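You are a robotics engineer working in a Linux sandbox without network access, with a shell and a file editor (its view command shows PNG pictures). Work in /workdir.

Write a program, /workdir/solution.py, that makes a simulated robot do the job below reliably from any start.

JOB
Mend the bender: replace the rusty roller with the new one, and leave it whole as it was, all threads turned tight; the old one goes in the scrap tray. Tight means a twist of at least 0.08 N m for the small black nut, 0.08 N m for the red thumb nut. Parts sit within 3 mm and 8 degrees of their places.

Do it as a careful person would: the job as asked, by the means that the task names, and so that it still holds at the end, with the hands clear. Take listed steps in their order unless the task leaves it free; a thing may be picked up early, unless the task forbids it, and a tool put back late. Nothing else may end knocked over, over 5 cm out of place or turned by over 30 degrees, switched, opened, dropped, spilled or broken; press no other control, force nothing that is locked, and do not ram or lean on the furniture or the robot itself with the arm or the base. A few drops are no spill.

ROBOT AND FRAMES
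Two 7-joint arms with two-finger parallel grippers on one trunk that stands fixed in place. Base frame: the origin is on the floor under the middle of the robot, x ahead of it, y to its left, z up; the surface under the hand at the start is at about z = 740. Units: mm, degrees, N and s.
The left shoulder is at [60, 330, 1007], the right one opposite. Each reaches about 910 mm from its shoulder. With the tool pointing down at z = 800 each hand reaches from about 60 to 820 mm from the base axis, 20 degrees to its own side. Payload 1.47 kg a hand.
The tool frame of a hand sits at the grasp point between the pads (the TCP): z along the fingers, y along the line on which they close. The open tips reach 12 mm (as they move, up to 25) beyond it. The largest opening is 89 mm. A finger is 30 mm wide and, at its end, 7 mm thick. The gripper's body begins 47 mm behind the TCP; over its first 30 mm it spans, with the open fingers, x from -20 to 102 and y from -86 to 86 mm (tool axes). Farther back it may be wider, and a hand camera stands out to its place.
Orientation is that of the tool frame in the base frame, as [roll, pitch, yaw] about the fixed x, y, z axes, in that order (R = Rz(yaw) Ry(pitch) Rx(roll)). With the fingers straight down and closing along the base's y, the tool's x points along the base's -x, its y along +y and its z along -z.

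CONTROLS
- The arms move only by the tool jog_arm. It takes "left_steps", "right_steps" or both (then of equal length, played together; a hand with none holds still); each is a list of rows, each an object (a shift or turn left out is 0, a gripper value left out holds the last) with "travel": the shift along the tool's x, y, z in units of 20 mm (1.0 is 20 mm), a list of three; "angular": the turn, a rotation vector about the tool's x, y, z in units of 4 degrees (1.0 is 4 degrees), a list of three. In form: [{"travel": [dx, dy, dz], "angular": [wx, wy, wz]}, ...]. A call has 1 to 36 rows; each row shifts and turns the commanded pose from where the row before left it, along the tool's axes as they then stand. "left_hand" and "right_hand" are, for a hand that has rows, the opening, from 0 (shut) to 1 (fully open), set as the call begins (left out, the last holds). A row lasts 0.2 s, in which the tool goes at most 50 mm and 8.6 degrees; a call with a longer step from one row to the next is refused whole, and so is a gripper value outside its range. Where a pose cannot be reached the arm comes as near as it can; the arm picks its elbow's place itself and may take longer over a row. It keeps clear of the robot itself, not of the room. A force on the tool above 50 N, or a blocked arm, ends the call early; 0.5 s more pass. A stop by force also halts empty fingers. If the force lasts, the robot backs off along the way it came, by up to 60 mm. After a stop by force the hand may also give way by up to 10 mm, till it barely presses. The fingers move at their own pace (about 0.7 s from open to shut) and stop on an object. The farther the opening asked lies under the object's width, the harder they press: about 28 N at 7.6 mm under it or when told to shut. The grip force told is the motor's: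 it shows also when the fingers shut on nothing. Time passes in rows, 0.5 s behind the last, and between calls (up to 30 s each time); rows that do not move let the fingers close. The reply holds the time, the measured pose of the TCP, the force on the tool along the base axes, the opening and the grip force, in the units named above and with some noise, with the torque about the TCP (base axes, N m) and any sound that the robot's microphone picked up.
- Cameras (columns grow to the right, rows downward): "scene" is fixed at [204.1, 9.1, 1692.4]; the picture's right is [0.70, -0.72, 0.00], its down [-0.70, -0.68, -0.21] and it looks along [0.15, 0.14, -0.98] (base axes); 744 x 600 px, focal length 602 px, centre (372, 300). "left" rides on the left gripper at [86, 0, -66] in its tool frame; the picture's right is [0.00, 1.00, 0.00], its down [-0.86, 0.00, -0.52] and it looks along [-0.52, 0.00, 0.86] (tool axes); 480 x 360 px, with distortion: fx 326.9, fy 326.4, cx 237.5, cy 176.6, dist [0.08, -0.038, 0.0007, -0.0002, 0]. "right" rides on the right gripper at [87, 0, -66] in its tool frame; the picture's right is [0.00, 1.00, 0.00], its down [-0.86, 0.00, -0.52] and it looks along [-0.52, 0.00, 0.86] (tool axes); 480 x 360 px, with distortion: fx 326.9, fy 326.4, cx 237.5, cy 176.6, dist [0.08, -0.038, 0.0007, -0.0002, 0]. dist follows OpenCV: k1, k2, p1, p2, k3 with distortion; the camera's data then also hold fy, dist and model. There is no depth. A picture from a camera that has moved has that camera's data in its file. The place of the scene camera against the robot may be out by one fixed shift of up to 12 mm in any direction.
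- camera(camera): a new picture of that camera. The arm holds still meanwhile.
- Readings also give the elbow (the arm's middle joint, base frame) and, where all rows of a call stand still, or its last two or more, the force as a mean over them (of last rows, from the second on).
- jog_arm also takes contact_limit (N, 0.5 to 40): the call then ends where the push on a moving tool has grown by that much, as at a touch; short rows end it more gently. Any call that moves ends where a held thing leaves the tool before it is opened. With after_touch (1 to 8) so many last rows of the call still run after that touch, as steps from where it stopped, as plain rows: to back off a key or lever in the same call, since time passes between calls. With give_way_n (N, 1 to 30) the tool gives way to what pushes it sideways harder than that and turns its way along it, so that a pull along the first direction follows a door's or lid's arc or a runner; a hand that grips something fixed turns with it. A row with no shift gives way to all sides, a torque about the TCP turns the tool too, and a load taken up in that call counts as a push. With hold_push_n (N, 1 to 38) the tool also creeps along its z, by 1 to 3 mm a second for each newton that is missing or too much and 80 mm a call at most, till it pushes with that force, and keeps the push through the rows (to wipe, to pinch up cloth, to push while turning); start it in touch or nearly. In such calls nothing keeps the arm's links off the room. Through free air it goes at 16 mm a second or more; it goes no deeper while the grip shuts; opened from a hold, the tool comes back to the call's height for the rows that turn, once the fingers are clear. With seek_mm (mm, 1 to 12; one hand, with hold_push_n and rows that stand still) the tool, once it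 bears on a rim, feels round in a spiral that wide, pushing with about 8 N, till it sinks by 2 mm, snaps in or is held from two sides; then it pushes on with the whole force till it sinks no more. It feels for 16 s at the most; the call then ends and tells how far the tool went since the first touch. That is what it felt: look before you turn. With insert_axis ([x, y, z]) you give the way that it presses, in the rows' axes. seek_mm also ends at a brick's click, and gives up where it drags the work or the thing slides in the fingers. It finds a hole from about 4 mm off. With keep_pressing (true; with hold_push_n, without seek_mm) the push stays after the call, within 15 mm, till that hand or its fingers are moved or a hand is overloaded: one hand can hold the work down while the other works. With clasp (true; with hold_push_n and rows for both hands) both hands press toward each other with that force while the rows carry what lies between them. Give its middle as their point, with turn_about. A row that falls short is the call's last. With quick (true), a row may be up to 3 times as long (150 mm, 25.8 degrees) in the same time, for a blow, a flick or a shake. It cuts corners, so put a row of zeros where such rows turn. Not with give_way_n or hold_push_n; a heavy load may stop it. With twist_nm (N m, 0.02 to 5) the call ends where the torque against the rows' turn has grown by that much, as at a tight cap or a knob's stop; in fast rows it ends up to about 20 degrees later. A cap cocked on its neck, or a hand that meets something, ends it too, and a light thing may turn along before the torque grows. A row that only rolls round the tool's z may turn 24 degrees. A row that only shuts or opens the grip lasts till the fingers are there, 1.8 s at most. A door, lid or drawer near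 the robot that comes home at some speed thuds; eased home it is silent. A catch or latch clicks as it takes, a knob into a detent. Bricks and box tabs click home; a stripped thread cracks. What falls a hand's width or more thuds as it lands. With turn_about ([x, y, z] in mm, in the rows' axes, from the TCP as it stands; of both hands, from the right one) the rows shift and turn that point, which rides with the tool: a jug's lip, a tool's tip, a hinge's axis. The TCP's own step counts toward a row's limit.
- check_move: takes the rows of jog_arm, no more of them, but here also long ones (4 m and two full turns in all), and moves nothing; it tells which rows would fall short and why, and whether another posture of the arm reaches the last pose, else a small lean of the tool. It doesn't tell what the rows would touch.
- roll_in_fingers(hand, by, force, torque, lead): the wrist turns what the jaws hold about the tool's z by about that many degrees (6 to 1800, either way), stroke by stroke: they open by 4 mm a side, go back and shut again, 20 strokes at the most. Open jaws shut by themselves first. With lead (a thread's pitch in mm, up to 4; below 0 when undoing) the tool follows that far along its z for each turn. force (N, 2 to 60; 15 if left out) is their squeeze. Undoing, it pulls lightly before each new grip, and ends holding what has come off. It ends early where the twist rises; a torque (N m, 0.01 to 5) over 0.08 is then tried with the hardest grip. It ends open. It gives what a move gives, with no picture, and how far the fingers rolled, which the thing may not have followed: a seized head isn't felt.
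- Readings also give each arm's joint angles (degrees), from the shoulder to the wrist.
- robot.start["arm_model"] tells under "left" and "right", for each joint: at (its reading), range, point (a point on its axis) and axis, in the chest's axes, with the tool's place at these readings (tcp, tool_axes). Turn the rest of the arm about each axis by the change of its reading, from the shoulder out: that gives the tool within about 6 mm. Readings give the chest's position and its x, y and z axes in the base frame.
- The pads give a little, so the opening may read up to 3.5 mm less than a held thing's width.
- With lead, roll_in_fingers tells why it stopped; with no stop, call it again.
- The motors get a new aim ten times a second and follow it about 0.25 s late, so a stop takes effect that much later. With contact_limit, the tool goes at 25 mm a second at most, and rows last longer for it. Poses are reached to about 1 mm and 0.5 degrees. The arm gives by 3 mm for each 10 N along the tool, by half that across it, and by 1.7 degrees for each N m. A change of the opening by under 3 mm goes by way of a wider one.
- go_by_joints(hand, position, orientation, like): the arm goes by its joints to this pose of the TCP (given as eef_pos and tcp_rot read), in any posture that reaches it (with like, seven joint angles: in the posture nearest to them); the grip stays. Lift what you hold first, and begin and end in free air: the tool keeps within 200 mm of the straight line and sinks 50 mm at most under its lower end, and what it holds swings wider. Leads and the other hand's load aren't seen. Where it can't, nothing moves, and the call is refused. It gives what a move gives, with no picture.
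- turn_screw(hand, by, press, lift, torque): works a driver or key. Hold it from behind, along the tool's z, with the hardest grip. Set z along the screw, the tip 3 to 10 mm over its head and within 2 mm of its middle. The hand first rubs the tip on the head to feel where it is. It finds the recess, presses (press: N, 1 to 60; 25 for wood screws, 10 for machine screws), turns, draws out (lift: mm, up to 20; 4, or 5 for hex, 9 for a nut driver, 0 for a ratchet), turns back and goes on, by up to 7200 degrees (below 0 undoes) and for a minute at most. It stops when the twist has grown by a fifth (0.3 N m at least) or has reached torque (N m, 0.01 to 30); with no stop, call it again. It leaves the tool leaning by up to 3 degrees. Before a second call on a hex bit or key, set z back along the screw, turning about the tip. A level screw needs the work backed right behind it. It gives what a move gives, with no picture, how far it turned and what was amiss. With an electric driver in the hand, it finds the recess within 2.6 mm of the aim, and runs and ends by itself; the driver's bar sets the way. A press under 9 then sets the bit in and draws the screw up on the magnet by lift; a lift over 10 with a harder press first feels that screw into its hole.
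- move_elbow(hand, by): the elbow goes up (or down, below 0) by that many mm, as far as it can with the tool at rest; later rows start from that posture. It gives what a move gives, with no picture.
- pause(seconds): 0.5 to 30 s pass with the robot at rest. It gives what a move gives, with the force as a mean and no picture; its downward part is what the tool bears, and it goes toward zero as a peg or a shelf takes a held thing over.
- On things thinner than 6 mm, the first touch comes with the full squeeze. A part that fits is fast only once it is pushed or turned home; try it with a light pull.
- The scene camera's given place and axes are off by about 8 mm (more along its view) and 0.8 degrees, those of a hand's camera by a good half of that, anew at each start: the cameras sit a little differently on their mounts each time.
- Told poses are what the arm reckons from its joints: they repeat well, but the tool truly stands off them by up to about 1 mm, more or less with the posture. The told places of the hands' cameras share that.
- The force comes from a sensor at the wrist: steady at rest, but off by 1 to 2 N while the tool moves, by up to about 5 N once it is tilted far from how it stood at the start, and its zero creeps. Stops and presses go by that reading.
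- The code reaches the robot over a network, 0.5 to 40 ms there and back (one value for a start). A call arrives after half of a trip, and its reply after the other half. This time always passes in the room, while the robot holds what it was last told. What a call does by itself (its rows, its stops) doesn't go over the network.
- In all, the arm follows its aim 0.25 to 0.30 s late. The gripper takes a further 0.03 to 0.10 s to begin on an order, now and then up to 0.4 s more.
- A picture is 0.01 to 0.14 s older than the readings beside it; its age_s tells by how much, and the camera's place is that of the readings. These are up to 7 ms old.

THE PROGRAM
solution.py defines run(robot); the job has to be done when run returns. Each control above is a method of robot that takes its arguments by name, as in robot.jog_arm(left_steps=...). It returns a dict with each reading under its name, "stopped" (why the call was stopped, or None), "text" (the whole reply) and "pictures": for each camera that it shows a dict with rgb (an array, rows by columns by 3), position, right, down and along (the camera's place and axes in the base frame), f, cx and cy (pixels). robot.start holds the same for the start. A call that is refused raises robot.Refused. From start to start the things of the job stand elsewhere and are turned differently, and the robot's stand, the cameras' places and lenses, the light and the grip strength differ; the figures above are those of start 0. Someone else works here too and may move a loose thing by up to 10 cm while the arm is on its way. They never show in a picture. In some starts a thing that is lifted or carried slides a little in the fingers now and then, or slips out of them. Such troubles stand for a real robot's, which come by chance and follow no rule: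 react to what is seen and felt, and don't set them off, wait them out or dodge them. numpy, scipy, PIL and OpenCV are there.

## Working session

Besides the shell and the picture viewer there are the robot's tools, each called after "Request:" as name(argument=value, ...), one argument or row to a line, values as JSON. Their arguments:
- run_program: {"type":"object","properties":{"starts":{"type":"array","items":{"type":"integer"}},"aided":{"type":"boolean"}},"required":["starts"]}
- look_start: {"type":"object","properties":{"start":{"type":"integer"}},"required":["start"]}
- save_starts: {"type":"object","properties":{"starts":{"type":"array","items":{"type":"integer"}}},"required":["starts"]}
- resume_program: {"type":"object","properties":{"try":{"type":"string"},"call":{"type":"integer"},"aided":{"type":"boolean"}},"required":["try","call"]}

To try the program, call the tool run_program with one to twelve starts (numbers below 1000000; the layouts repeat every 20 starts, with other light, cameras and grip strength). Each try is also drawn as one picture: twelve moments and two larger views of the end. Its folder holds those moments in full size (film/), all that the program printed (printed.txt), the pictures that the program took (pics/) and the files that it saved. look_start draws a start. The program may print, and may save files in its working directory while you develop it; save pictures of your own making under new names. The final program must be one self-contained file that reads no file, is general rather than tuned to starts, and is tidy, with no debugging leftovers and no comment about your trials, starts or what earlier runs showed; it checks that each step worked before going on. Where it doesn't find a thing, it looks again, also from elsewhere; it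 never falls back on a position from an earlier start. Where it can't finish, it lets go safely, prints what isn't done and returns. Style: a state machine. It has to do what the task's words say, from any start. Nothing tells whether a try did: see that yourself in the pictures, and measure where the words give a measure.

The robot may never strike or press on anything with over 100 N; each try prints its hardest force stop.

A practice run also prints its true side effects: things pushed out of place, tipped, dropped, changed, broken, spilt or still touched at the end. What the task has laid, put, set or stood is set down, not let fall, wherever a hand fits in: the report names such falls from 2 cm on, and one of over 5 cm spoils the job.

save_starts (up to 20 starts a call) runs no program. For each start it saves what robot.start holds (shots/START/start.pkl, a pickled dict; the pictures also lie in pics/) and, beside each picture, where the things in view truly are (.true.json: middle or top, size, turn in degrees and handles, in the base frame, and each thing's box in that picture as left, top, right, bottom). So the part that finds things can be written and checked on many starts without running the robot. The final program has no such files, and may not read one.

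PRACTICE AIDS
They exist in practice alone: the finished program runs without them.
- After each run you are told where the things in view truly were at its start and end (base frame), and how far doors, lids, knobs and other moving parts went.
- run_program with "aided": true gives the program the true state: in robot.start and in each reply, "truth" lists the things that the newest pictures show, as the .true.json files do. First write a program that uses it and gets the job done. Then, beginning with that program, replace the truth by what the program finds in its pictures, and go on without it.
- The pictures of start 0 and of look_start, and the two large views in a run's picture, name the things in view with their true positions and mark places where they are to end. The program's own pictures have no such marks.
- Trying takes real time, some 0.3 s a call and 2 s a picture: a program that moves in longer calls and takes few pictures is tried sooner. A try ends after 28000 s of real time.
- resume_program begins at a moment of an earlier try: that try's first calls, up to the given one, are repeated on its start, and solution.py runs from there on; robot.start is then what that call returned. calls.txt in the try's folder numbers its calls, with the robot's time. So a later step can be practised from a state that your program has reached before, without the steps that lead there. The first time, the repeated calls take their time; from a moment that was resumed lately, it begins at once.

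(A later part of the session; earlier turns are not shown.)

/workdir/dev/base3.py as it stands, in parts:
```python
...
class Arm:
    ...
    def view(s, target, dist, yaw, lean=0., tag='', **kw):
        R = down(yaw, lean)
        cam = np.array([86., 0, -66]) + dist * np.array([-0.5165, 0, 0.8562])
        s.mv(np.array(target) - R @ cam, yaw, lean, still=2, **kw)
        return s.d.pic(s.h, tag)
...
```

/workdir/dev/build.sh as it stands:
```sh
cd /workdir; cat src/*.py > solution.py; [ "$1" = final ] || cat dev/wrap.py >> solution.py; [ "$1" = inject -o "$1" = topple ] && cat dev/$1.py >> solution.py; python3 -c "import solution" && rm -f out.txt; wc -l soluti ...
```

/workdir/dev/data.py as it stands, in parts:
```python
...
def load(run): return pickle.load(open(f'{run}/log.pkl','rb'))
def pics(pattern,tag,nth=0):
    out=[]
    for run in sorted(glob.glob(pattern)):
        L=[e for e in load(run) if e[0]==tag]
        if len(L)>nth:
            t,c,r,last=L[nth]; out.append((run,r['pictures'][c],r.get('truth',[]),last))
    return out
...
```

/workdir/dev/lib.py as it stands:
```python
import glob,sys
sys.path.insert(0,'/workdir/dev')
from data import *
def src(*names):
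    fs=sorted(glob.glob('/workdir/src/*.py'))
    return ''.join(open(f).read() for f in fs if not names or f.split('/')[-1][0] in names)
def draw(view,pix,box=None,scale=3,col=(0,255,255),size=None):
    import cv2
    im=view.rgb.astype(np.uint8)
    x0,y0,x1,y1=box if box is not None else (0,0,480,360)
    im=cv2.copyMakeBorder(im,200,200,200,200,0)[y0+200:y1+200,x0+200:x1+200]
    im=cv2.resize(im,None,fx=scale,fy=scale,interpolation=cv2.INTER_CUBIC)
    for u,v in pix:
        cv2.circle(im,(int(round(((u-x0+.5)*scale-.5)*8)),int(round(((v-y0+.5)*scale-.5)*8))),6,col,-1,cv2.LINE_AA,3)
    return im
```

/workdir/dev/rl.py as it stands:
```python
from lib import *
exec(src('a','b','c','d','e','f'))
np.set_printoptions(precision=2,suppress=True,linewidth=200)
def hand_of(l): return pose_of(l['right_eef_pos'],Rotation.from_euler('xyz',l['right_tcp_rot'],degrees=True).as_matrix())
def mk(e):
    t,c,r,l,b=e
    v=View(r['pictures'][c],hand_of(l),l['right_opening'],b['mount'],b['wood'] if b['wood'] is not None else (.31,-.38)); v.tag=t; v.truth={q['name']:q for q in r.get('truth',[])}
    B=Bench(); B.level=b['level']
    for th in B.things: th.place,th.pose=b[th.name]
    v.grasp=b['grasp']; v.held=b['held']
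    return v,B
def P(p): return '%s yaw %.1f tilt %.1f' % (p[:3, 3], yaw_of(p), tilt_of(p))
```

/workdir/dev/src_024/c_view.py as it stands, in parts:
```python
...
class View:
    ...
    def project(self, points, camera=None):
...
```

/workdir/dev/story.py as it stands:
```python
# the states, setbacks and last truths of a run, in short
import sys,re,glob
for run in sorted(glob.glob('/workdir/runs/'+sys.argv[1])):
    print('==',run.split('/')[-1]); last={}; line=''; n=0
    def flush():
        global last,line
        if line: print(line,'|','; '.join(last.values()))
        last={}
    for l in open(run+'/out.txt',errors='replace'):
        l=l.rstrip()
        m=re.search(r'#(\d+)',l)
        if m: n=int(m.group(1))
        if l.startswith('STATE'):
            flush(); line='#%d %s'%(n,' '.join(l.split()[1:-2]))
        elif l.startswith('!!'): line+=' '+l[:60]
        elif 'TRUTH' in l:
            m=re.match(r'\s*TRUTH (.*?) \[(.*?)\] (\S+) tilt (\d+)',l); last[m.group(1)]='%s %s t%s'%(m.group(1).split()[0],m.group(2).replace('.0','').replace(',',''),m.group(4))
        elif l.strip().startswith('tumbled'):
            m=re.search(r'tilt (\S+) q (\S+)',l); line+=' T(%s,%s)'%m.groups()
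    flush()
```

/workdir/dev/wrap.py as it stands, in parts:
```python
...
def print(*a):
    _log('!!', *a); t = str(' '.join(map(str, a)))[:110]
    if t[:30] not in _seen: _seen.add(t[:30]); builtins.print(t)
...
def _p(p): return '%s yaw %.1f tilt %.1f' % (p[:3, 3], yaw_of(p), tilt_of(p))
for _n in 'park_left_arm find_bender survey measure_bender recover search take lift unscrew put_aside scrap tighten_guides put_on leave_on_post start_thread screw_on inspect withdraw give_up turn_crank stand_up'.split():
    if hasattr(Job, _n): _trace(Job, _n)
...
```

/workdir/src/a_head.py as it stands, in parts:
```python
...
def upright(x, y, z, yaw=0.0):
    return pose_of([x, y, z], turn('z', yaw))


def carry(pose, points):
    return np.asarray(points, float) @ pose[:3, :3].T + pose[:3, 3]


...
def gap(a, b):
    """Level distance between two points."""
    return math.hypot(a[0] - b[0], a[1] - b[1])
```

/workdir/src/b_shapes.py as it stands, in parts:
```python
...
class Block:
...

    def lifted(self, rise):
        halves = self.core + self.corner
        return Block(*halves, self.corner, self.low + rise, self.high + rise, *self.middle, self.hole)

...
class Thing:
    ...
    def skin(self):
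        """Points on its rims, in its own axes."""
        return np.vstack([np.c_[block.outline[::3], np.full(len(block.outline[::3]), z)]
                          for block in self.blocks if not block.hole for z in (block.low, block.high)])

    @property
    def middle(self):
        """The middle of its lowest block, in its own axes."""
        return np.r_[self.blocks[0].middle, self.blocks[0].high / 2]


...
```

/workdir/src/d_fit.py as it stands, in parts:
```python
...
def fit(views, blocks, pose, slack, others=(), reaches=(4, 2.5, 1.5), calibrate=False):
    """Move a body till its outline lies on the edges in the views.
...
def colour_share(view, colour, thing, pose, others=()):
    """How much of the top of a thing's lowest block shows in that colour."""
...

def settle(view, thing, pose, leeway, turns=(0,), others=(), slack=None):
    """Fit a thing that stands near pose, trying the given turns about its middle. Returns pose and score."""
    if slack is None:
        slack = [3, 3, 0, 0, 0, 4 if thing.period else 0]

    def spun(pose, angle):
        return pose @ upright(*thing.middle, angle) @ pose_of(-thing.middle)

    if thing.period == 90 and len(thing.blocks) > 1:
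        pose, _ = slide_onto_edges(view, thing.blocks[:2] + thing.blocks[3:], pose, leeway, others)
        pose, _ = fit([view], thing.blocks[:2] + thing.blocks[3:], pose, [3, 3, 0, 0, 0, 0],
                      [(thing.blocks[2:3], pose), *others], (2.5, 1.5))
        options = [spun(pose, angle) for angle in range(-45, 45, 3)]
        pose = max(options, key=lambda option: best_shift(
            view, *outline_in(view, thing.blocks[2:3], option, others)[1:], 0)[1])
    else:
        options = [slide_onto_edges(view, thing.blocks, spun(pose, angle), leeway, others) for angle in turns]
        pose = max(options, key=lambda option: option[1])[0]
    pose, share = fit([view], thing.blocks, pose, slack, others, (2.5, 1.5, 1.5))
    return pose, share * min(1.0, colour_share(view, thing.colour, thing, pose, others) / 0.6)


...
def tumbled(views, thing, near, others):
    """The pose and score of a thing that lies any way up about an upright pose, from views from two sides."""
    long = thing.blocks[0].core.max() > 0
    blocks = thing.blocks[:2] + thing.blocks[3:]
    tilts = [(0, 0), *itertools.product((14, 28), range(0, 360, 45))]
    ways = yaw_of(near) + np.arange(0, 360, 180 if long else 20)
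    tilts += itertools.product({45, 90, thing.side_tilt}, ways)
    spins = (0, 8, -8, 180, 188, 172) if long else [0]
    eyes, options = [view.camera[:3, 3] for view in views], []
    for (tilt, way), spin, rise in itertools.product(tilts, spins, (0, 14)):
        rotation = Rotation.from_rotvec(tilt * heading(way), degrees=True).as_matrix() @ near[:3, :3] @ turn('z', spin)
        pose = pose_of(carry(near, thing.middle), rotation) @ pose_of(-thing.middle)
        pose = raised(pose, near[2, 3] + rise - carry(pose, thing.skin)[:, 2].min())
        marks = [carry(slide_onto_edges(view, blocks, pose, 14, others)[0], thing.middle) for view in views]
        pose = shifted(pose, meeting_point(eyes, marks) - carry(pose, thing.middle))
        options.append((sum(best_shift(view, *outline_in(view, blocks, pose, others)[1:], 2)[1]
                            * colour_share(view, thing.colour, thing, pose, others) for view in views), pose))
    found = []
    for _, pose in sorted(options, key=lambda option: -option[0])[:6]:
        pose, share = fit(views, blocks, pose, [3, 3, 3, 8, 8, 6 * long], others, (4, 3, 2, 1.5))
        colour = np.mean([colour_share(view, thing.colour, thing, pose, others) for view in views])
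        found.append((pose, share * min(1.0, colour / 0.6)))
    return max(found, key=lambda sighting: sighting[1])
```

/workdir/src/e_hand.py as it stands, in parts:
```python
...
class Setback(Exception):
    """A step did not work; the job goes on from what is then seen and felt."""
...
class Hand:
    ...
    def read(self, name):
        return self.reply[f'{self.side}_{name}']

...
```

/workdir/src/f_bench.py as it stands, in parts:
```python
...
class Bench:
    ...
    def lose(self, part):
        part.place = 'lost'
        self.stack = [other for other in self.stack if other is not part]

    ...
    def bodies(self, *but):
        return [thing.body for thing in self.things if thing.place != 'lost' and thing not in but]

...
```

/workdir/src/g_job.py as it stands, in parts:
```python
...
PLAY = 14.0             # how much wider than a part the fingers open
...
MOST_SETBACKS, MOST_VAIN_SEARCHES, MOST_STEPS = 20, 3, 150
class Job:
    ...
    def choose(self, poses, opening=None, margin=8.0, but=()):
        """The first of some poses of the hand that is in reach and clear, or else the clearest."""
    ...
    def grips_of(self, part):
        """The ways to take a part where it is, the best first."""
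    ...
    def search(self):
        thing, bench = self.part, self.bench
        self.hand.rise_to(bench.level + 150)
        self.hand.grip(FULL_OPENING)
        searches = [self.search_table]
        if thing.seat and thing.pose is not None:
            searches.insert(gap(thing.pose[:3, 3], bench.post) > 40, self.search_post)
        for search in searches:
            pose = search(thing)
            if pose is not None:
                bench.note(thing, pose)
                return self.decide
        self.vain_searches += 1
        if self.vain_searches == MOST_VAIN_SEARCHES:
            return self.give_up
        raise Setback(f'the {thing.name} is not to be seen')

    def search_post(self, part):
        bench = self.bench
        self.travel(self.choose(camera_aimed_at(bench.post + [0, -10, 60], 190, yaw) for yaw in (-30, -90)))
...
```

```bash
cd /workdir && cat > /tmp/p3.py <<'E'
import sys
sys.path.insert(0,'/workdir/dev'); from sub import sub
sub('b',"""    def lifted(self, rise):
""","""    def rims(self, every=1):
        outline = self.outline[::every]
        return np.vstack([np.c_[outline, np.full(len(outline), z)] for z in (self.low, self.high)])

    def lifted(self, rise):
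""")
sub('b',"""        return np.vstack([np.c_[block.outline[::3], np.full(len(block.outline[::3]), z)]
                          for block in self.blocks if not block.hole for z in (block.low, block.high)])
""","""        return np.vstack([block.rims(3) for block in self.blocks if not block.hole])
""")
sub('d',"""def settle(view, thing, pose, leeway, turns=(0,), others=(), slack=None):
    \"\"\"Fit a thing that stands near pose, trying the given turns about its middle. Returns pose and score.\"\"\"
    if slack is None:
        slack = [3, 3, 0, 0, 0, 4 if thing.period else 0]

""","""def silhouette(view, bodies):
    mask = np.zeros(view.clear.shape, np.uint8)
    for blocks, pose in bodies:
        for block in blocks:
            pixels = view.project(carry(pose, block.rims()))
            cv2.fillConvexPoly(mask, cv2.convexHull(pixels.round().astype(np.int32)), 1)
    return mask


def ground_share(view, thing, pose, others):
    \"\"\"How much of the picture close round a thing shows wood or known things. Round a print on a carton it is little.\"\"\"
    away = cv2.distanceTransform(1 - silhouette(view, [(thing.blocks, pose)]), cv2.DIST_L2, 3)
    band = (away > 4) & (away < 12) & (view.clear > 0)
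    return float(np.maximum(view.masks['bare'], silhouette(view, others))[band].mean()) if band.any() else 0.0


def credibility(views, thing, pose, others):
    \"\"\"From 0 to 1: how well the colours on and round an outline suit the thing.\"\"\"
    colour = np.mean([colour_share(view, thing.colour, thing, pose, others) for view in views])
    ground = np.mean([ground_share(view, thing, pose, others) for view in views])
    return min(1.0, colour / 0.6) * min(1.0, ground / 0.55)


def settle(view, thing, pose, leeway, turns=(0,), others=()):
    \"\"\"Fit a thing that stands near pose, trying the given turns about its middle. Returns pose and score.\"\"\"
""")
sub('d',"""    pose, share = fit([view], thing.blocks, pose, slack, others, (2.5, 1.5, 1.5))
    return pose, share * min(1.0, colour_share(view, thing.colour, thing, pose, others) / 0.6)
""","""    pose, share = fit([view], thing.blocks, pose, [3, 3, 0, 0, 0, 4 * bool(thing.period)], others, (2.5, 1.5, 1.5))
    return pose, share * credibility([view], thing, pose, others)
""")
sub('d',"""        colour = np.mean([colour_share(view, thing.colour, thing, pose, others) for view in views])
        found.append((pose, share * min(1.0, colour / 0.6)))
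""","""        found.append((pose, share * credibility(views, thing, pose, others)))
""")
sub('g',"""        self.vain_searches += 1
        if self.vain_searches == MOST_VAIN_SEARCHES:
            return self.give_up
""","""        self.vain_searches += 1
        if self.vain_searches == MOST_VAIN_SEARCHES:
            return self.give_up
        for other in bench.things:
            if other.place == 'loose':
                bench.lose(other)
""")
E
python3 /tmp/p3.py; grep -n "slack=" src/*.py; grep -n "settle(" src/*.py
cat > dev/t15.py <<'E'
from rl import *
import re, pickle, collections
from multiprocessing import Pool
def job(run):
    L=load('runs/'+run); out=[]; pics=[]; state=''
    lines=open('runs/%s/out.txt'%run).read().split('\n')
    for k,l in enumerate(lines):
        if l.startswith('STATE'): state=l.split()[1]
        m=re.match(r'\s+#\d+ pic (\d+)',l)
        if m: pics.append(int(m.group(1)))
        m=re.match(r'\s+settle (.*?) \[(.*?)\] yaw (\S+) tilt (\S+) q (\S+)',l)
        if m and float(m.group(5))>0.35 and float(m.group(4))<1:
            v,B=mk(L[pics[-2] if 'settle' in lines[k+1] else pics[-1]])
            th=[t for t in B.things if t.name==m.group(1)][0]
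            pose=upright(*np.array(m.group(2).split(),float),float(m.group(3)))
            out.append((run,pics[-1],state,th.name,float(m.group(5)),ground_share(v,th,pose,B.bodies(th))))
    return out
if __name__=='__main__':
    runs=[r.split('/')[1] for r in sorted(glob.glob('runs/019_start*/log.pkl')+glob.glob('runs/02[0-4]_start*/log.pkl'))]
    with Pool(2) as p: R=sum(p.map(job,runs,1),[])
    G=collections.defaultdict(list)
    for r in R: G[r[2:4]].append(r[5])
    for k,v in sorted(G.items()): print(k,len(v),np.percentile(v,[0,5,50]))
    for r in R:
        if r[5]<0.55: print(r)
E
OMP_NUM_THREADS=1 OPENBLAS_NUM_THREADS=1 timeout 570 python3 dev/t15.py
```

```text
src/d_fit.py:132:def settle(view, thing, pose, leeway, turns=(0,), others=()):
src/d_fit.py:213:    found = [settle(view, thing, pose, 7, turns, others)
src/g_job.py:110:        pose, score = settle(view, thing, thing.pose, 12, FINE_TURNS if thing.period else [0], self.bench.bodies(thing))
src/g_job.py:457:        found = [settle(view, thing, near, 12, FINE_TURNS if thing.period else [0], others) for view in views]
('inspect', 'rusty roller') 68 [1. 1. 1.]
('put_aside', 'crank') 49 [0.76 0.85 0.95]
('put_aside', 'red thumb nut') 53 [0.71 0.75 0.92]
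('put_aside', 'rusty roller') 1 [0.98 0.98 0.98]
('put_aside', 'white spacer') 47 [0.84 0.86 0.94]
('scrap', 'rusty roller') 46 [1. 1. 1.]
('scrap', 'scrap tray') 46 [0.65 0.7  0.77]
('search', 'crank') 12 [0.82 0.82 0.94]
('search', 'new roller') 92 [0.73 0.82 0.96]
('search', 'red thumb nut') 24 [0.02 0.03 0.9 ]
('search', 'rusty roller') 4 [0.91 0.91 0.95]
('search', 'scrap tray') 86 [0.82 0.85 0.99]
('search', 'white spacer') 54 [0.72 0.75 1.  ]
('take', 'crank') 55 [0.77 0.81 0.93]
('take', 'new roller') 54 [0.57 0.79 0.96]
('take', 'red thumb nut') 60 [0.   0.33 0.94]
('take', 'rusty roller') 3 [0.9  0.9  0.93]
('take', 'white spacer') 74 [0.73 0.88 0.94]
('020_start0', 28, 'search', 'red thumb nut', 0.37, 0.2202274054288864)
('020_start0', 107, 'take', 'red thumb nut', 0.36, 0.0035389282274991274)
('020_start0', 108, 'take', 'red thumb nut', 0.45, 0.04263157770037651)
('020_start0', 111, 'search', 'red thumb nut', 0.37, 0.031116534024477005)
('020_start0', 112, 'take', 'red thumb nut', 0.38, 0.34419336915016174)
('020_start0', 116, 'search', 'red thumb nut', 0.36, 0.02376599609851837)
('020_start0', 117, 'take', 'red thumb nut', 0.36, 0.33491063117980957)
('020_start0', 120, 'search', 'red thumb nut', 0.37, 0.026348039507865906)
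('020_start0', 150, 'search', 'red thumb nut', 0.4, 0.345332533121109)
('020_start0', 151, 'take', 'red thumb nut', 0.38, 0.25982996821403503)
('022_start15', 19, 'search', 'red thumb nut', 0.39, 0.3303249180316925)
```

```bash
cd /workdir && awk 'length>120{print FILENAME": "FNR}' src/*.py; cat > /tmp/p4.py <<'E'
import sys
sys.path.insert(0,'/workdir/dev'); from sub import sub
sub('d','''"""How much of the picture close round a thing shows wood or known things. Round a print on a carton it is little."""''','''"""How much of the picture close round a thing shows wood or known things; round a print it is little."""''')
E
python3 /tmp/p4.py; sh dev/build.sh topple
```

```text
src/d_fit.py: 119
1792 solution.py
```

Request:
run_program(
  starts=[9,18,6,10,2,12],
  aided=true,
)

```text
start 9: the program ran to its end; ended at 773 s after 329 calls; force stops 0; side effects: none; picture: runs/028_start9/film.png
truly, at the start (base frame, mm): new roller middle [333.0, -187.0, 758.0], turned 58.0 degrees; brass guide roller middle [376.0, 53.0, 767.0], turned -90.0 degrees; brass guide roller middle [376.0, -13.0, 767.0], turned -90.0 degrees; crank middle [353.0, -14.0, 805.0], turned -90.0 degrees; white spacer middle [353.0, 20.0, 802.0], turned -90.0 degrees; small black nut middle [376.0, 53.0, 779.0], turned -90.0 degrees; small black nut middle [376.0, -13.0, 779.0], turned -90.0 degrees; red thumb nut middle [353.0, 20.0, 813.0], turned -90.0 degrees; rusty roller middle [353.0, 20.0, 778.0], turned -90.0 degrees; scrap top [307.0, 208.0, 744.0], turned -121.0 degrees; bender leaflet middle [621.0, 116.0, 873.0], turned -91.0 degrees; scrap tray middle [307.0, 208.0, 754.0], turned -121.0 degrees; pick carton middle [353.0, -290.0, 749.0], turned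 -82.0 degrees; knob carton middle [433.0, -300.0, 752.0], turned -96.0 degrees; wax tin middle [273.0, -300.0, 749.0], turned -90.0 degrees; pickup carton middle [518.0, -290.0, 753.0], turned -86.0 degrees
truly, at the end (base frame, mm): new roller middle [353.0, 20.0, 778.0], turned 88.0 degrees; brass guide roller middle [376.0, 53.0, 767.0], turned -90.0 degrees; brass guide roller middle [376.0, -13.0, 767.0], turned -90.0 degrees; crank middle [351.0, -14.0, 805.0], turned -93.0 degrees; small black nut middle [376.0, 53.0, 779.0], turned -90.0 degrees; small black nut middle [376.0, -13.0, 779.0], turned -90.0 degrees; red thumb nut middle [353.0, 20.0, 813.0], turned -11.0 degrees; rusty roller middle [307.0, 208.0, 762.0], turned -114.0 degrees; scrap top [307.0, 208.0, 744.0], turned -121.0 degrees; scrap tray middle [307.0, 208.0, 754.0], turned -121.0 degrees; bender leaflet middle [621.0, 116.0, 873.0], turned -91.0 degrees
truly, parts that move: blue card box inner wall turns from 90 (shut) to 0 (open) degrees: 0 at the start, 0 to 0 on the way, 0 at the end; blue card box left front ear turns from 90 (shut) to 0 (open) degrees: -0 at the start, -0 to -0 on the way, -0 at the end; blue card box wall top turns from 90 (shut) to 0 (open) degrees: 0 at the start, 0 to 0 on the way, 0 at the end; blue card box front wall turns from 90 (shut) to 0 (open) degrees: -0 at the start, -0 to -0 on the way, -0 at the end; blue card box right front ear turns from 90 (shut) to 0 (open) degrees: -0 at the start, -0 to -0 on the way, -0 at the end
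decide: toppled
The bender is mended and the rusty roller is in the scrap tray.

start 18: the program ran to its end; ended at 535 s after 248 calls; force stops 1, the hardest at 50 N; side effects: none; picture: runs/028_start18/film.png
truly, at the start (base frame, mm): new roller middle [501.0, -9.0, 758.0], turned -2.0 degrees; brass guide roller middle [376.0, 53.0, 767.0], turned -90.0 degrees; brass guide roller middle [376.0, -13.0, 767.0], turned -90.0 degrees; crank middle [353.0, -15.0, 805.0], turned -90.0 degrees; white spacer middle [353.0, 20.0, 802.0], turned -90.0 degrees; small black nut middle [376.0, 53.0, 779.0], turned -90.0 degrees; small black nut middle [376.0, -13.0, 779.0], turned -90.0 degrees; red thumb nut middle [353.0, 20.0, 813.0], turned -90.0 degrees; rusty roller middle [353.0, 20.0, 778.0], turned -90.0 degrees; scrap top [397.0, 221.0, 744.0], turned -87.0 degrees; scrap tray middle [397.0, 221.0, 754.0], turned -87.0 degrees; knob carton middle [433.0, -300.0, 752.0], turned -96.0 degrees; pickup carton middle [518.0, -290.0, 753.0], turned -86.0 degrees; bender leaflet middle [640.0, 91.0, 873.0], turned -89.0 degrees
truly, at the end (base frame, mm): new roller middle [501.0, -9.0, 758.0], turned -2.0 degrees; brass guide roller middle [376.0, 53.0, 767.0], turned -90.0 degrees; brass guide roller middle [376.0, -13.0, 767.0], turned -90.0 degrees; crank middle [371.0, -156.0, 760.0], turned -157.0 degrees; white spacer middle [461.0, 57.0, 745.0], turned 18.0 degrees; small black nut middle [376.0, 53.0, 779.0], turned -90.0 degrees; small black nut middle [376.0, -13.0, 779.0], turned -90.0 degrees; red thumb nut middle [451.0, 20.0, 746.0], turned 0.0 degrees; rusty roller middle [486.0, -39.0, 755.0], turned -90.0 degrees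; scrap top [397.0, 221.0, 744.0], turned -87.0 degrees; bender leaflet middle [640.0, 91.0, 873.0], turned -89.0 degrees; scrap tray middle [397.0, 221.0, 754.0], turned -87.0 degrees
decide: toppled
take: no clear pose of the hand is in reach
Not done: the new roller is not on the post; the crank is not on the post; the white spacer is not on the post

start 6: the program ran to its end; ended at 550 s after 301 calls; force stops 0; side effects: none; picture: runs/028_start6/film.png
truly, at the start (base frame, mm): new roller middle [335.0, -51.0, 758.0], turned -62.0 degrees; brass guide roller middle [376.0, 153.0, 767.0], turned -90.0 degrees; brass guide roller middle [376.0, 87.0, 767.0], turned -90.0 degrees; crank middle [353.0, 86.0, 805.0], turned -90.0 degrees; white spacer middle [353.0, 120.0, 802.0], turned -90.0 degrees; small black nut middle [376.0, 153.0, 779.0], turned -90.0 degrees; small black nut middle [376.0, 87.0, 779.0], turned -90.0 degrees; red thumb nut middle [353.0, 120.0, 813.0], turned -90.0 degrees; rusty roller middle [353.0, 120.0, 778.0], turned -90.0 degrees; scrap top [376.0, 305.0, 744.0], turned -109.0 degrees; scrap tray middle [376.0, 305.0, 754.0], turned -109.0 degrees; pick carton middle [353.0, -190.0, 749.0], turned -82.0 degrees; knob carton middle [433.0, -200.0, 752.0], turned -96.0 degrees; pickup carton middle [518.0, -190.0, 753.0], turned -86.0 degrees; wax tin middle [273.0, -200.0, 749.0], turned -90.0 degrees; bender leaflet middle [660.0, 194.0, 873.0], turned -92.0 degrees
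truly, at the end (base frame, mm): new roller middle [449.0, 164.0, 758.0], turned 0.0 degrees; brass guide roller middle [376.0, 153.0, 767.0], turned -90.0 degrees; brass guide roller middle [376.0, 87.0, 767.0], turned -90.0 degrees; crank middle [564.0, -106.0, 760.0], turned 107.0 degrees; white spacer middle [471.0, 68.0, 745.0], turned 56.0 degrees; small black nut middle [376.0, 153.0, 779.0], turned -90.0 degrees; small black nut middle [376.0, 87.0, 779.0], turned -90.0 degrees; red thumb nut middle [460.0, 116.0, 746.0], turned 0.0 degrees; rusty roller middle [375.0, 305.0, 762.0], turned 154.0 degrees; scrap top [376.0, 305.0, 744.0], turned -109.0 degrees; bender leaflet middle [660.0, 194.0, 873.0], turned -92.0 degrees; scrap tray middle [376.0, 305.0, 754.0], turned -109.0 degrees; pickup carton middle [518.0, -190.0, 753.0], turned -86.0 degrees; knob carton middle [433.0, -200.0, 752.0], turned -96.0 degrees; pick carton middle [353.0, -190.0, 749.0], turned -82.0 degrees
truly, parts that move: blue card box inner wall turns from 90 (shut) to 0 (open) degrees: 0 at the start, 0 to 0 on the way, 0 at the end; blue card box left front ear turns from 90 (shut) to 0 (open) degrees: -0 at the start, -0 to -0 on the way, -0 at the end; blue card box wall top turns from 90 (shut) to 0 (open) degrees: 0 at the start, 0 to 0 on the way, 0 at the end; blue card box front wall turns from 90 (shut) to 0 (open) degrees: -0 at the start, -0 to -0 on the way, -0 at the end
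decide: toppled
take: the arm fell short
scrap: stopped in row 4 (right hand): the held thing left the tool
recover: it found no way there; nothing moved
Not done: the new roller is not on the post; the crank is not on the post; the white spacer is not on the post

start 10: the program ran to its end; ended at 2289 s after 559 calls; force stops 0; side effects: none; picture: runs/028_start10/film.png
truly, at the start (base frame, mm): new roller middle [553.0, 51.0, 758.0], turned -75.0 degrees; brass guide roller middle [476.0, 53.0, 767.0], turned -90.0 degrees; brass guide roller middle [476.0, -13.0, 767.0], turned -90.0 degrees; crank middle [453.0, -14.0, 805.0], turned -90.0 degrees; white spacer middle [453.0, 20.0, 802.0], turned -90.0 degrees; small black nut middle [476.0, 53.0, 779.0], turned -90.0 degrees; small black nut middle [476.0, -13.0, 779.0], turned -90.0 degrees; red thumb nut middle [453.0, 20.0, 813.0], turned -90.0 degrees; rusty roller middle [453.0, 20.0, 778.0], turned -90.0 degrees; scrap top [456.0, 249.0, 744.0], turned -109.0 degrees; scrap tray middle [456.0, 249.0, 754.0], turned -109.0 degrees; wax tin middle [373.0, -300.0, 749.0], turned -90.0 degrees; bender leaflet middle [719.0, 161.0, 873.0], turned -98.0 degrees; pick carton middle [453.0, -290.0, 749.0], turned -82.0 degrees; knob carton middle [533.0, -300.0, 752.0], turned -96.0 degrees
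truly, at the end (base frame, mm): new roller middle [553.0, 51.0, 758.0], turned -75.0 degrees; brass guide roller middle [476.0, 53.0, 767.0], turned -90.0 degrees; brass guide roller middle [476.0, -13.0, 767.0], turned -90.0 degrees; crank middle [688.0, -88.0, 751.0], turned -157.0 degrees; white spacer middle [436.0, -98.0, 745.0], turned 28.0 degrees; small black nut middle [476.0, 53.0, 779.0], turned -90.0 degrees; small black nut middle [476.0, -13.0, 779.0], turned -90.0 degrees; red thumb nut middle [509.0, -87.0, 746.0], turned 24.0 degrees; rusty roller middle [453.0, 20.0, 778.0], turned -90.0 degrees; scrap top [456.0, 249.0, 744.0], turned -109.0 degrees; bender leaflet middle [719.0, 161.0, 873.0], turned -98.0 degrees; scrap tray middle [456.0, 249.0, 754.0], turned -109.0 degrees; pick carton middle [453.0, -290.0, 749.0], turned -82.0 degrees; knob carton middle [533.0, -300.0, 752.0], turned -96.0 degrees; pickup carton middle [619.0, -288.0, 753.0], turned -85.0 degrees; wax tin middle [373.0, -300.0, 749.0], turned -90.0 degrees
truly, parts that move: blue card box inner wall turns from 90 (shut) to 0 (open) degrees: 0 at the start, 0 to 0 on the way, 0 at the end; blue card box left front ear turns from 90 (shut) to 0 (open) degrees: -0 at the start, -0 to -0 on the way, -0 at the end; blue card box wall top turns from 90 (shut) to 0 (open) degrees: 0 at the start, 0 to 0 on the way, 0 at the end; blue card box front wall turns from 90 (shut) to 0 (open) degrees: -0 at the start, -0 to -0 on the way, -0 at the end
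decide: toppled
search: the crank is not to be seen
Not done: the new roller is not on the post; the crank is not on the post; the white spacer is not on the post

start 2: the program ran to its end; ended at 396 s after 195 calls; force stops 0; side effects: none; picture: runs/028_start2/film.png
truly, at the start (base frame, mm): new roller middle [536.0, -17.0, 758.0], turned 98.0 degrees; brass guide roller middle [426.0, 103.0, 767.0], turned -90.0 degrees; brass guide roller middle [426.0, 37.0, 767.0], turned -90.0 degrees; crank middle [403.0, 35.0, 805.0], turned -90.0 degrees; white spacer middle [403.0, 70.0, 802.0], turned -90.0 degrees; small black nut middle [426.0, 103.0, 779.0], turned -90.0 degrees; small black nut middle [426.0, 37.0, 779.0], turned -90.0 degrees; red thumb nut middle [403.0, 70.0, 813.0], turned -90.0 degrees; rusty roller middle [403.0, 70.0, 778.0], turned -90.0 degrees; scrap top [329.0, 254.0, 744.0], turned -68.0 degrees; scrap tray middle [329.0, 254.0, 754.0], turned -68.0 degrees; pick carton middle [403.0, -240.0, 749.0], turned -82.0 degrees; wax tin middle [323.0, -250.0, 749.0], turned -90.0 degrees; bender leaflet middle [703.0, 129.0, 873.0], turned -94.0 degrees; knob carton middle [483.0, -250.0, 752.0], turned -96.0 degrees; pickup carton middle [568.0, -240.0, 753.0], turned -86.0 degrees
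truly, at the end (base frame, mm): new roller middle [537.0, -16.0, 758.0], turned 98.0 degrees; brass guide roller middle [426.0, 103.0, 767.0], turned -90.0 degrees; brass guide roller middle [426.0, 37.0, 767.0], turned -90.0 degrees; crank middle [495.0, -1.0, 760.0], turned -85.0 degrees; white spacer middle [399.0, -63.0, 745.0], turned 14.0 degrees; small black nut middle [426.0, 103.0, 779.0], turned -90.0 degrees; small black nut middle [426.0, 37.0, 779.0], turned -90.0 degrees; red thumb nut middle [508.0, 67.0, 746.0], turned 0.0 degrees; rusty roller middle [403.0, 70.0, 778.0], turned -90.0 degrees; scrap top [329.0, 254.0, 744.0], turned -68.0 degrees; bender leaflet middle [703.0, 129.0, 873.0], turned -94.0 degrees; scrap tray middle [329.0, 254.0, 754.0], turned -68.0 degrees
truly, parts that move: blue card box inner wall turns from 90 (shut) to 0 (open) degrees: 0 at the start, 0 to 0 on the way, 0 at the end
decide: toppled
recover: the hand does not get clear of the table
Not done: the new roller is not on the post; the crank is not on the post; the white spacer is not on the post

start 12: the program ran to its end; ended at 800 s after 419 calls; force stops 0; side effects: none; picture: runs/028_start12/film.png
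truly, at the start (base frame, mm): new roller middle [293.0, -115.0, 758.0], turned -124.0 degrees; brass guide roller middle [376.0, 53.0, 767.0], turned -90.0 degrees; brass guide roller middle [376.0, -13.0, 767.0], turned -90.0 degrees; crank middle [353.0, -15.0, 805.0], turned -90.0 degrees; small black nut middle [376.0, 53.0, 779.0], turned -90.0 degrees; small black nut middle [376.0, -13.0, 779.0], turned -90.0 degrees; red thumb nut middle [353.0, 20.0, 813.0], turned -90.0 degrees; rusty roller middle [353.0, 20.0, 778.0], turned -90.0 degrees; scrap top [386.0, 224.0, 744.0], turned -114.0 degrees; knob carton middle [433.0, -300.0, 752.0], turned -96.0 degrees; pickup carton middle [518.0, -290.0, 753.0], turned -86.0 degrees; scrap tray middle [386.0, 224.0, 754.0], turned -114.0 degrees; pick carton middle [353.0, -290.0, 749.0], turned -82.0 degrees; bender leaflet middle [658.0, 130.0, 873.0], turned -92.0 degrees; wax tin middle [273.0, -300.0, 749.0], turned -90.0 degrees; blue card box inner wall middle [403.0, -421.0, 741.0], turned to 0.0 degrees (shut 90.0, open 0.0)
truly, at the end (base frame, mm): new roller middle [429.0, 165.0, 755.0], turned -174.0 degrees; brass guide roller middle [376.0, 53.0, 767.0], turned -90.0 degrees; brass guide roller middle [376.0, -13.0, 767.0], turned -90.0 degrees; crank middle [383.0, -230.0, 760.0], turned 123.0 degrees; white spacer middle [459.0, 21.0, 745.0], turned 82.0 degrees; small black nut middle [376.0, 53.0, 779.0], turned -90.0 degrees; small black nut middle [376.0, -13.0, 779.0], turned -90.0 degrees; red thumb nut middle [472.0, -25.0, 746.0], turned 91.0 degrees; rusty roller middle [381.0, 227.0, 762.0], turned -123.0 degrees; scrap top [379.0, 228.0, 744.0], turned -119.0 degrees; scrap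 tray middle [379.0, 228.0, 754.0], turned -119.0 degrees
truly, parts that move: blue card box inner wall turns from 90 (shut) to 0 (open) degrees: 0 at the start, 0 to 0 on the way, 0 at the end; blue card box wall top turns from 90 (shut) to 0 (open) degrees: 0 at the start, 0 to 0 on the way, 0 at the end; blue card box front wall turns from 90 (shut) to 0 (open) degrees: -0 at the start, -0 to -0 on the way, -0 at the end; blue card box right front ear turns from 90 (shut) to 0 (open) degrees: -0 at the start, -0 to -0 on the way, -0 at the end; blue card box left front ear turns from 90 (shut) to 0 (open) degrees: -0 at the start, -0 to -0 on the way, -0 at the end
decide: toppled
search: the new roller is not to be seen
search: the scrap tray is not to be seen
Not done: the new roller is not on the post; the crank is not on the post; the white spacer is not on the post
```

```bash
cd /workdir && for s in 18 6 10 2 12; do echo == $s; python3 dev/story.py 028_start$s | cut -c1-230 | awk 'NR>13' | awk '{k=$2 $3 $6 $7; if (c[k]++<3) print}' | head -24; done; grep -n "above 50\|over 50\|force on the tool rose\|blocked" runs/028_start18/out.txt | cut -c1-250 | head
```

```text
== 18
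#87 put_aside white spacer | white 461 57 745 t0
#96 take crank | 
#107 lift crank !! INJECT crank topple !! decide: toppled | crank 371 -108 751 t98
#116 recover crank | 
#120 search crank T(97.9,0.45) | 
#131 take rusty roller | 
#138 lift rusty roller !! INJECT rusty roller topple !! decide: toppled | rusty 425 -79 755 t120; crank 371 -156 760 t0
#151 recover rusty roller | 
#155 search rusty roller T(120.7,0.60) | 
#166 search crank | 
#178 take rusty roller | 
#185 lift rusty roller | rusty 426 -79 766 t120
#186 put_aside rusty roller | rusty 486 -39 755 t120
#195 search rusty roller T(118.1,0.52) | 
#209 take rusty roller !! take: no clear pose of the hand is in reach | 
#209 recover rusty roller | 
#213 take rusty roller !! take: no clear pose of the hand is in reach | 
#213 recover rusty roller | 
#215 take rusty roller !! take: no clear pose of the hand is in reach | 
#245 give_up rusty roller !! Not done: the new roller is not on the post; the crank is | 
== 6
#93 take crank | 
#101 lift crank !! INJECT crank topple !! decide: toppled | crank 564 -106 760 t0
#111 recover crank | 
#115 search crank | 
#130 take rusty roller !! take: the arm fell short | 
#132 recover rusty roller | 
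#136 take rusty roller | 
#143 lift rusty roller !! INJECT rusty roller topple !! decide: toppled | rusty 485 6 758 t0
#152 recover rusty roller | 
#156 search rusty roller | 
#167 take rusty roller | 
#174 lift rusty roller | rusty 485 6 771 t0
#175 scrap rusty roller !! scrap: stopped in row 4 (right hand): the held thing left | rusty 484 7 758 t1
#178 recover rusty roller | 
#183 search rusty roller | 
#194 take rusty roller | rusty 429 -53 758 t0
#198 search rusty roller | 
#210 take rusty roller | 
#217 lift rusty roller | rusty 429 -53 770 t0
#218 scrap rusty roller | rusty 375 305 762 t0
#228 tighten_guides None | 
#243 take new roller | 
#252 lift new roller !! INJECT new roller topple !! topple failed the arm fell short | new 410 1 859 t66
#256 recover new roller !! recover: it found no way there; nothing moved | new 410 -1 1062 t66
== 10
#103 put_aside white spacer | white 436 -98 745 t0
#113 take crank | 
#122 lift crank !! INJECT crank topple !! decide: toppled | crank 688 -88 751 t98; pickup 619 -288 753 t0
#131 recover crank | 
#137 search crank T(13.6,0.23) T(13.6,0.11) T(95.4,0.24) T(15.7,0.06) T(17.3,0.15) T(79.3,0.03) T(11.8,0.11) T(2.3,0.10) T(29.0,0.29) T(30.2,0.23) T(92.4,0.26) T(85.8,0.15) T(29.2,0.04) T(105.0,0.35) T(28.7,0.03) T(26.2,0.03) !! s
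#265 recover crank | 
#268 search scrap tray | 
#280 search new roller | 
#291 search crank T(26.5,0.27) T(15.3,0.16) T(39.5,0.10) T(13.7,0.03) T(26.1,0.15) T(15.4,0.06) T(83.3,0.04) T(17.4,0.23) T(15.7,0.14) T(89.6,0.12) T(88.0,0.26) T(91.8,0.09) T(114.3,0.31) T(12.7,0.16) T(25.5,0.03) !! search: the c
#414 recover crank | 
#417 search scrap tray | 
#429 search new roller | 
#440 search crank T(13.2,0.25) T(95.8,0.14) T(10.9,0.15) T(27.7,0.26) T(15.9,0.06) T(15.6,0.11) T(86.4,0.14) T(11.1,0.14) T(91.7,0.27) T(0.5,0.05) T(91.6,0.35) T(26.2,0.23) T(2.4,0.13) T(92.0,0.04) | 
#555 give_up crank !! Not done: the new roller is not on the post; the crank is | 
== 2
#94 take crank | 
#103 lift crank !! INJECT crank topple !! decide: toppled | crank 495 -1 760 t0
#114 recover crank !! recover: the hand does not get clear of the table | 
#119 recover crank !! recover: the hand does not get clear of the table | 
#123 recover crank !! recover: the hand does not get clear of the table | 
#191 give_up crank !! Not done: the new roller is not on the post; the crank is | 
== 12
#97 put_aside white spacer | white 459 21 745 t0
#106 take crank | 
#114 lift crank !! INJECT crank topple !! decide: toppled | crank 383 -230 760 t0
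#124 recover crank | 
#128 search crank | 
#139 take rusty roller | 
#146 lift rusty roller !! INJECT rusty roller topple !! decide: toppled | rusty 474 132 758 t0
#155 recover rusty roller | 
#159 search rusty roller | 
#170 take rusty roller | 
#177 lift rusty roller | rusty 474 131 770 t0
#178 scrap rusty roller | rusty 387 224 762 t0
#188 tighten_guides None | 
#203 take new roller | 
#212 lift new roller !! INJECT new roller topple !! decide: toppled | new 429 165 755 t120; rusty 381 227 762 t0; scrap 379 228 754 t0
#222 recover new roller | 
#226 search new roller T(118.9,0.13) T(45.3,0.12) T(121.1,0.17) T(121.0,0.36) T(44.1,0.08) !! search: the new roller is not to be seen | 
#286 recover new roller | 
#289 search scrap tray !! search: the scrap tray is not to be seen | 
#357 recover scrap tray | 
#360 search scrap tray | 
#414 give_up scrap tray !! Not done: the new roller is not on the post; the crank is | 
```

```bash
cd /workdir && cat > /tmp/p5.py <<'E'
import sys
sys.path.insert(0,'/workdir/dev'); from sub import sub
sub('f',"""    def lose(self, part):
        part.place = 'lost'
        self.stack = [other for other in self.stack if other is not part]
""","""    def lose(self, thing):
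        \"\"\"Stop trusting where a thing is; what lies in the tray goes with the tray.\"\"\"
        for other in self.things:
            if other is thing or thing is self.tray and other.place == 'tray':
                other.place = 'lost'
        self.stack = [part for part in self.stack if part is not thing]

    def loose_near(self, thing):
        \"\"\"The loose parts close to a thing, the nearest first.\"\"\"
        def distance(part):
            return gap(carry(part.pose, part.middle), carry(thing.pose, thing.middle))

        loose = [part for part in self.things if part.place == 'loose' and part.holds and part is not thing]
        return sorted((part for part in loose if distance(part) < 120), key=distance)
""")
sub('f',"""                thing.place = 'lost'

    def sightings""","""                self.lose(thing)

    def sightings""")
sub('g',"""        for other in bench.things:
            if other.place == 'loose':
                bench.lose(other)
""","""        for part in bench.loose_near(thing):
            bench.lose(part)
""")
sub('g',"""                    tray.place = 'lost'
                    return self.decide
""","""                    bench.lose(tray)
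                    return self.decide
""")
sub('g',"""            bench.rusty.place = bench.tray.place = 'lost'
""","""            bench.lose(bench.tray)
""")
sub('g',"""            grip = self.choose(self.grips_of(part), part.width + PLAY, 4, but=neighbours)
            room =""","""            try:
                grip = self.choose(self.grips_of(part), part.width + PLAY, 4, but=neighbours)
            except Setback:
                return self.make_room
            room =""")
sub('g',"""    def lift(self):
""","""    def make_room(self):
        \"\"\"Where the hand cannot get at a part, take its nearest neighbour away first.\"\"\"
        near = self.bench.loose_near(self.part)
        if not near:
            raise Setback(f'the hand cannot get at the {self.part.name}')
        self.part = near[0]
        return self.take

    def lift(self):
""")
E
python3 /tmp/p5.py; sed -i 's/give_up turn_crank stand_up/give_up make_room/' dev/wrap.py; grep -n "tray" src/g_job.py | head -40; awk 'length>120{print FILENAME": "FNR}' src/*.py; sh dev/build.sh inject; cat dev/inject.py
```

```text
344:        ready = self.guides_tight and bench.rusty.place == 'tray' and self.stack_is_right()
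353:        if self.held is bench.rusty and not self.held.toppled and bench.tray.place != 'lost':
367:        if bench.rusty.place != 'tray':
455:        views = list(self.close_views(carry(near, thing.middle), 260 if thing is bench.tray else 190))
458:        if poses and (thing is bench.tray or len(poses) == len(views) and gap(poses[0][:3, 3], poses[-1][:3, 3]) < 2.5):
460:        if len(views) < 2 or thing is bench.tray:
569:        bench, hand, tray = self.bench, self.hand, self.bench.tray
571:            floor = tray.pose[:3, 3] + [0, 0, TRAY_FLOOR]
573:                                for lean in (0, 12, 22, 32, 42) for side in (0, 25, -25, 50, -50)), but=[tray])
575:            if not self.sees(view, tray):
576:                found = sightings(view, tray, bench.level, floor, 140, bench.bodies(tray))
578:                    bench.lose(tray)
580:                tray.pose = found[0][0]
581:            tray.place = 'loose'
582:            if gap(tray.pose[:3, 3], floor) < 12:
586:            raise Setback('the rusty roller does not get down in the tray')
587:        self.leave('tray')
696:        """Look at the finished bender and into the tray."""
706:            bench.lose(bench.tray)
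712:        print('The bender is mended and the rusty roller is in the scrap tray.')
725:        left += ['the rusty roller is not in the tray'] * (bench.rusty.place != 'tray')
1808 solution.py


# ======================= development fault injection (not part of the final program)
import random
_DROPS = 0.4
_plain = _Spy.__getattr__
def _injecting(s, name):
    call = _plain(s, name)
    if name != 'jog_arm': return call
    def jog(**kw):
        j = s.job
        if 'rng' not in s.__dict__:
            s.rng = random.Random(int(np.asarray(s.start['pictures']['scene']['rgb']).sum())); s.due = None; s.carried = None; s.drops = 0
        if j.held is None or j.held.place != 'hand':
            s.carried = None; return call(**kw)
        if s.carried is None:
            s.carried = 0.0; s.due = s.rng.uniform(25, 170) if s.rng.random() < _DROPS and s.drops < 4 else None
        rows = kw.get('right_steps', [])
        for i, row in enumerate(rows):
            s.carried += 20 * np.linalg.norm(row.get('travel', [0, 0, 0]))
            if s.due and s.carried > s.due and not {'give_way_n', 'hold_push_n'} & set(kw) and s.state in ('lift', 'put_aside', 'scrap', 'put_on') and ('contact_limit' not in kw or s.state == 'lift'):
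                s.due = None; s.drops += 1
                _log('!! INJECT', j.held.name, s.state)
                if i: call(**dict(kw, right_steps=rows[:i]))
                call(**dict(kw, right_steps=rows[i:i + 1], right_hand=(j.held.width + 3.5) / 88.8))
                r = dict(call(right_steps=[{}], right_hand=0.0)); r['stopped'] = 'the held thing left the tool'
                t = s.r.camera(camera='scene'); s.note(t)
                return r
        return call(**kw)
    return jog
_Spy.__getattr__ = _injecting
```

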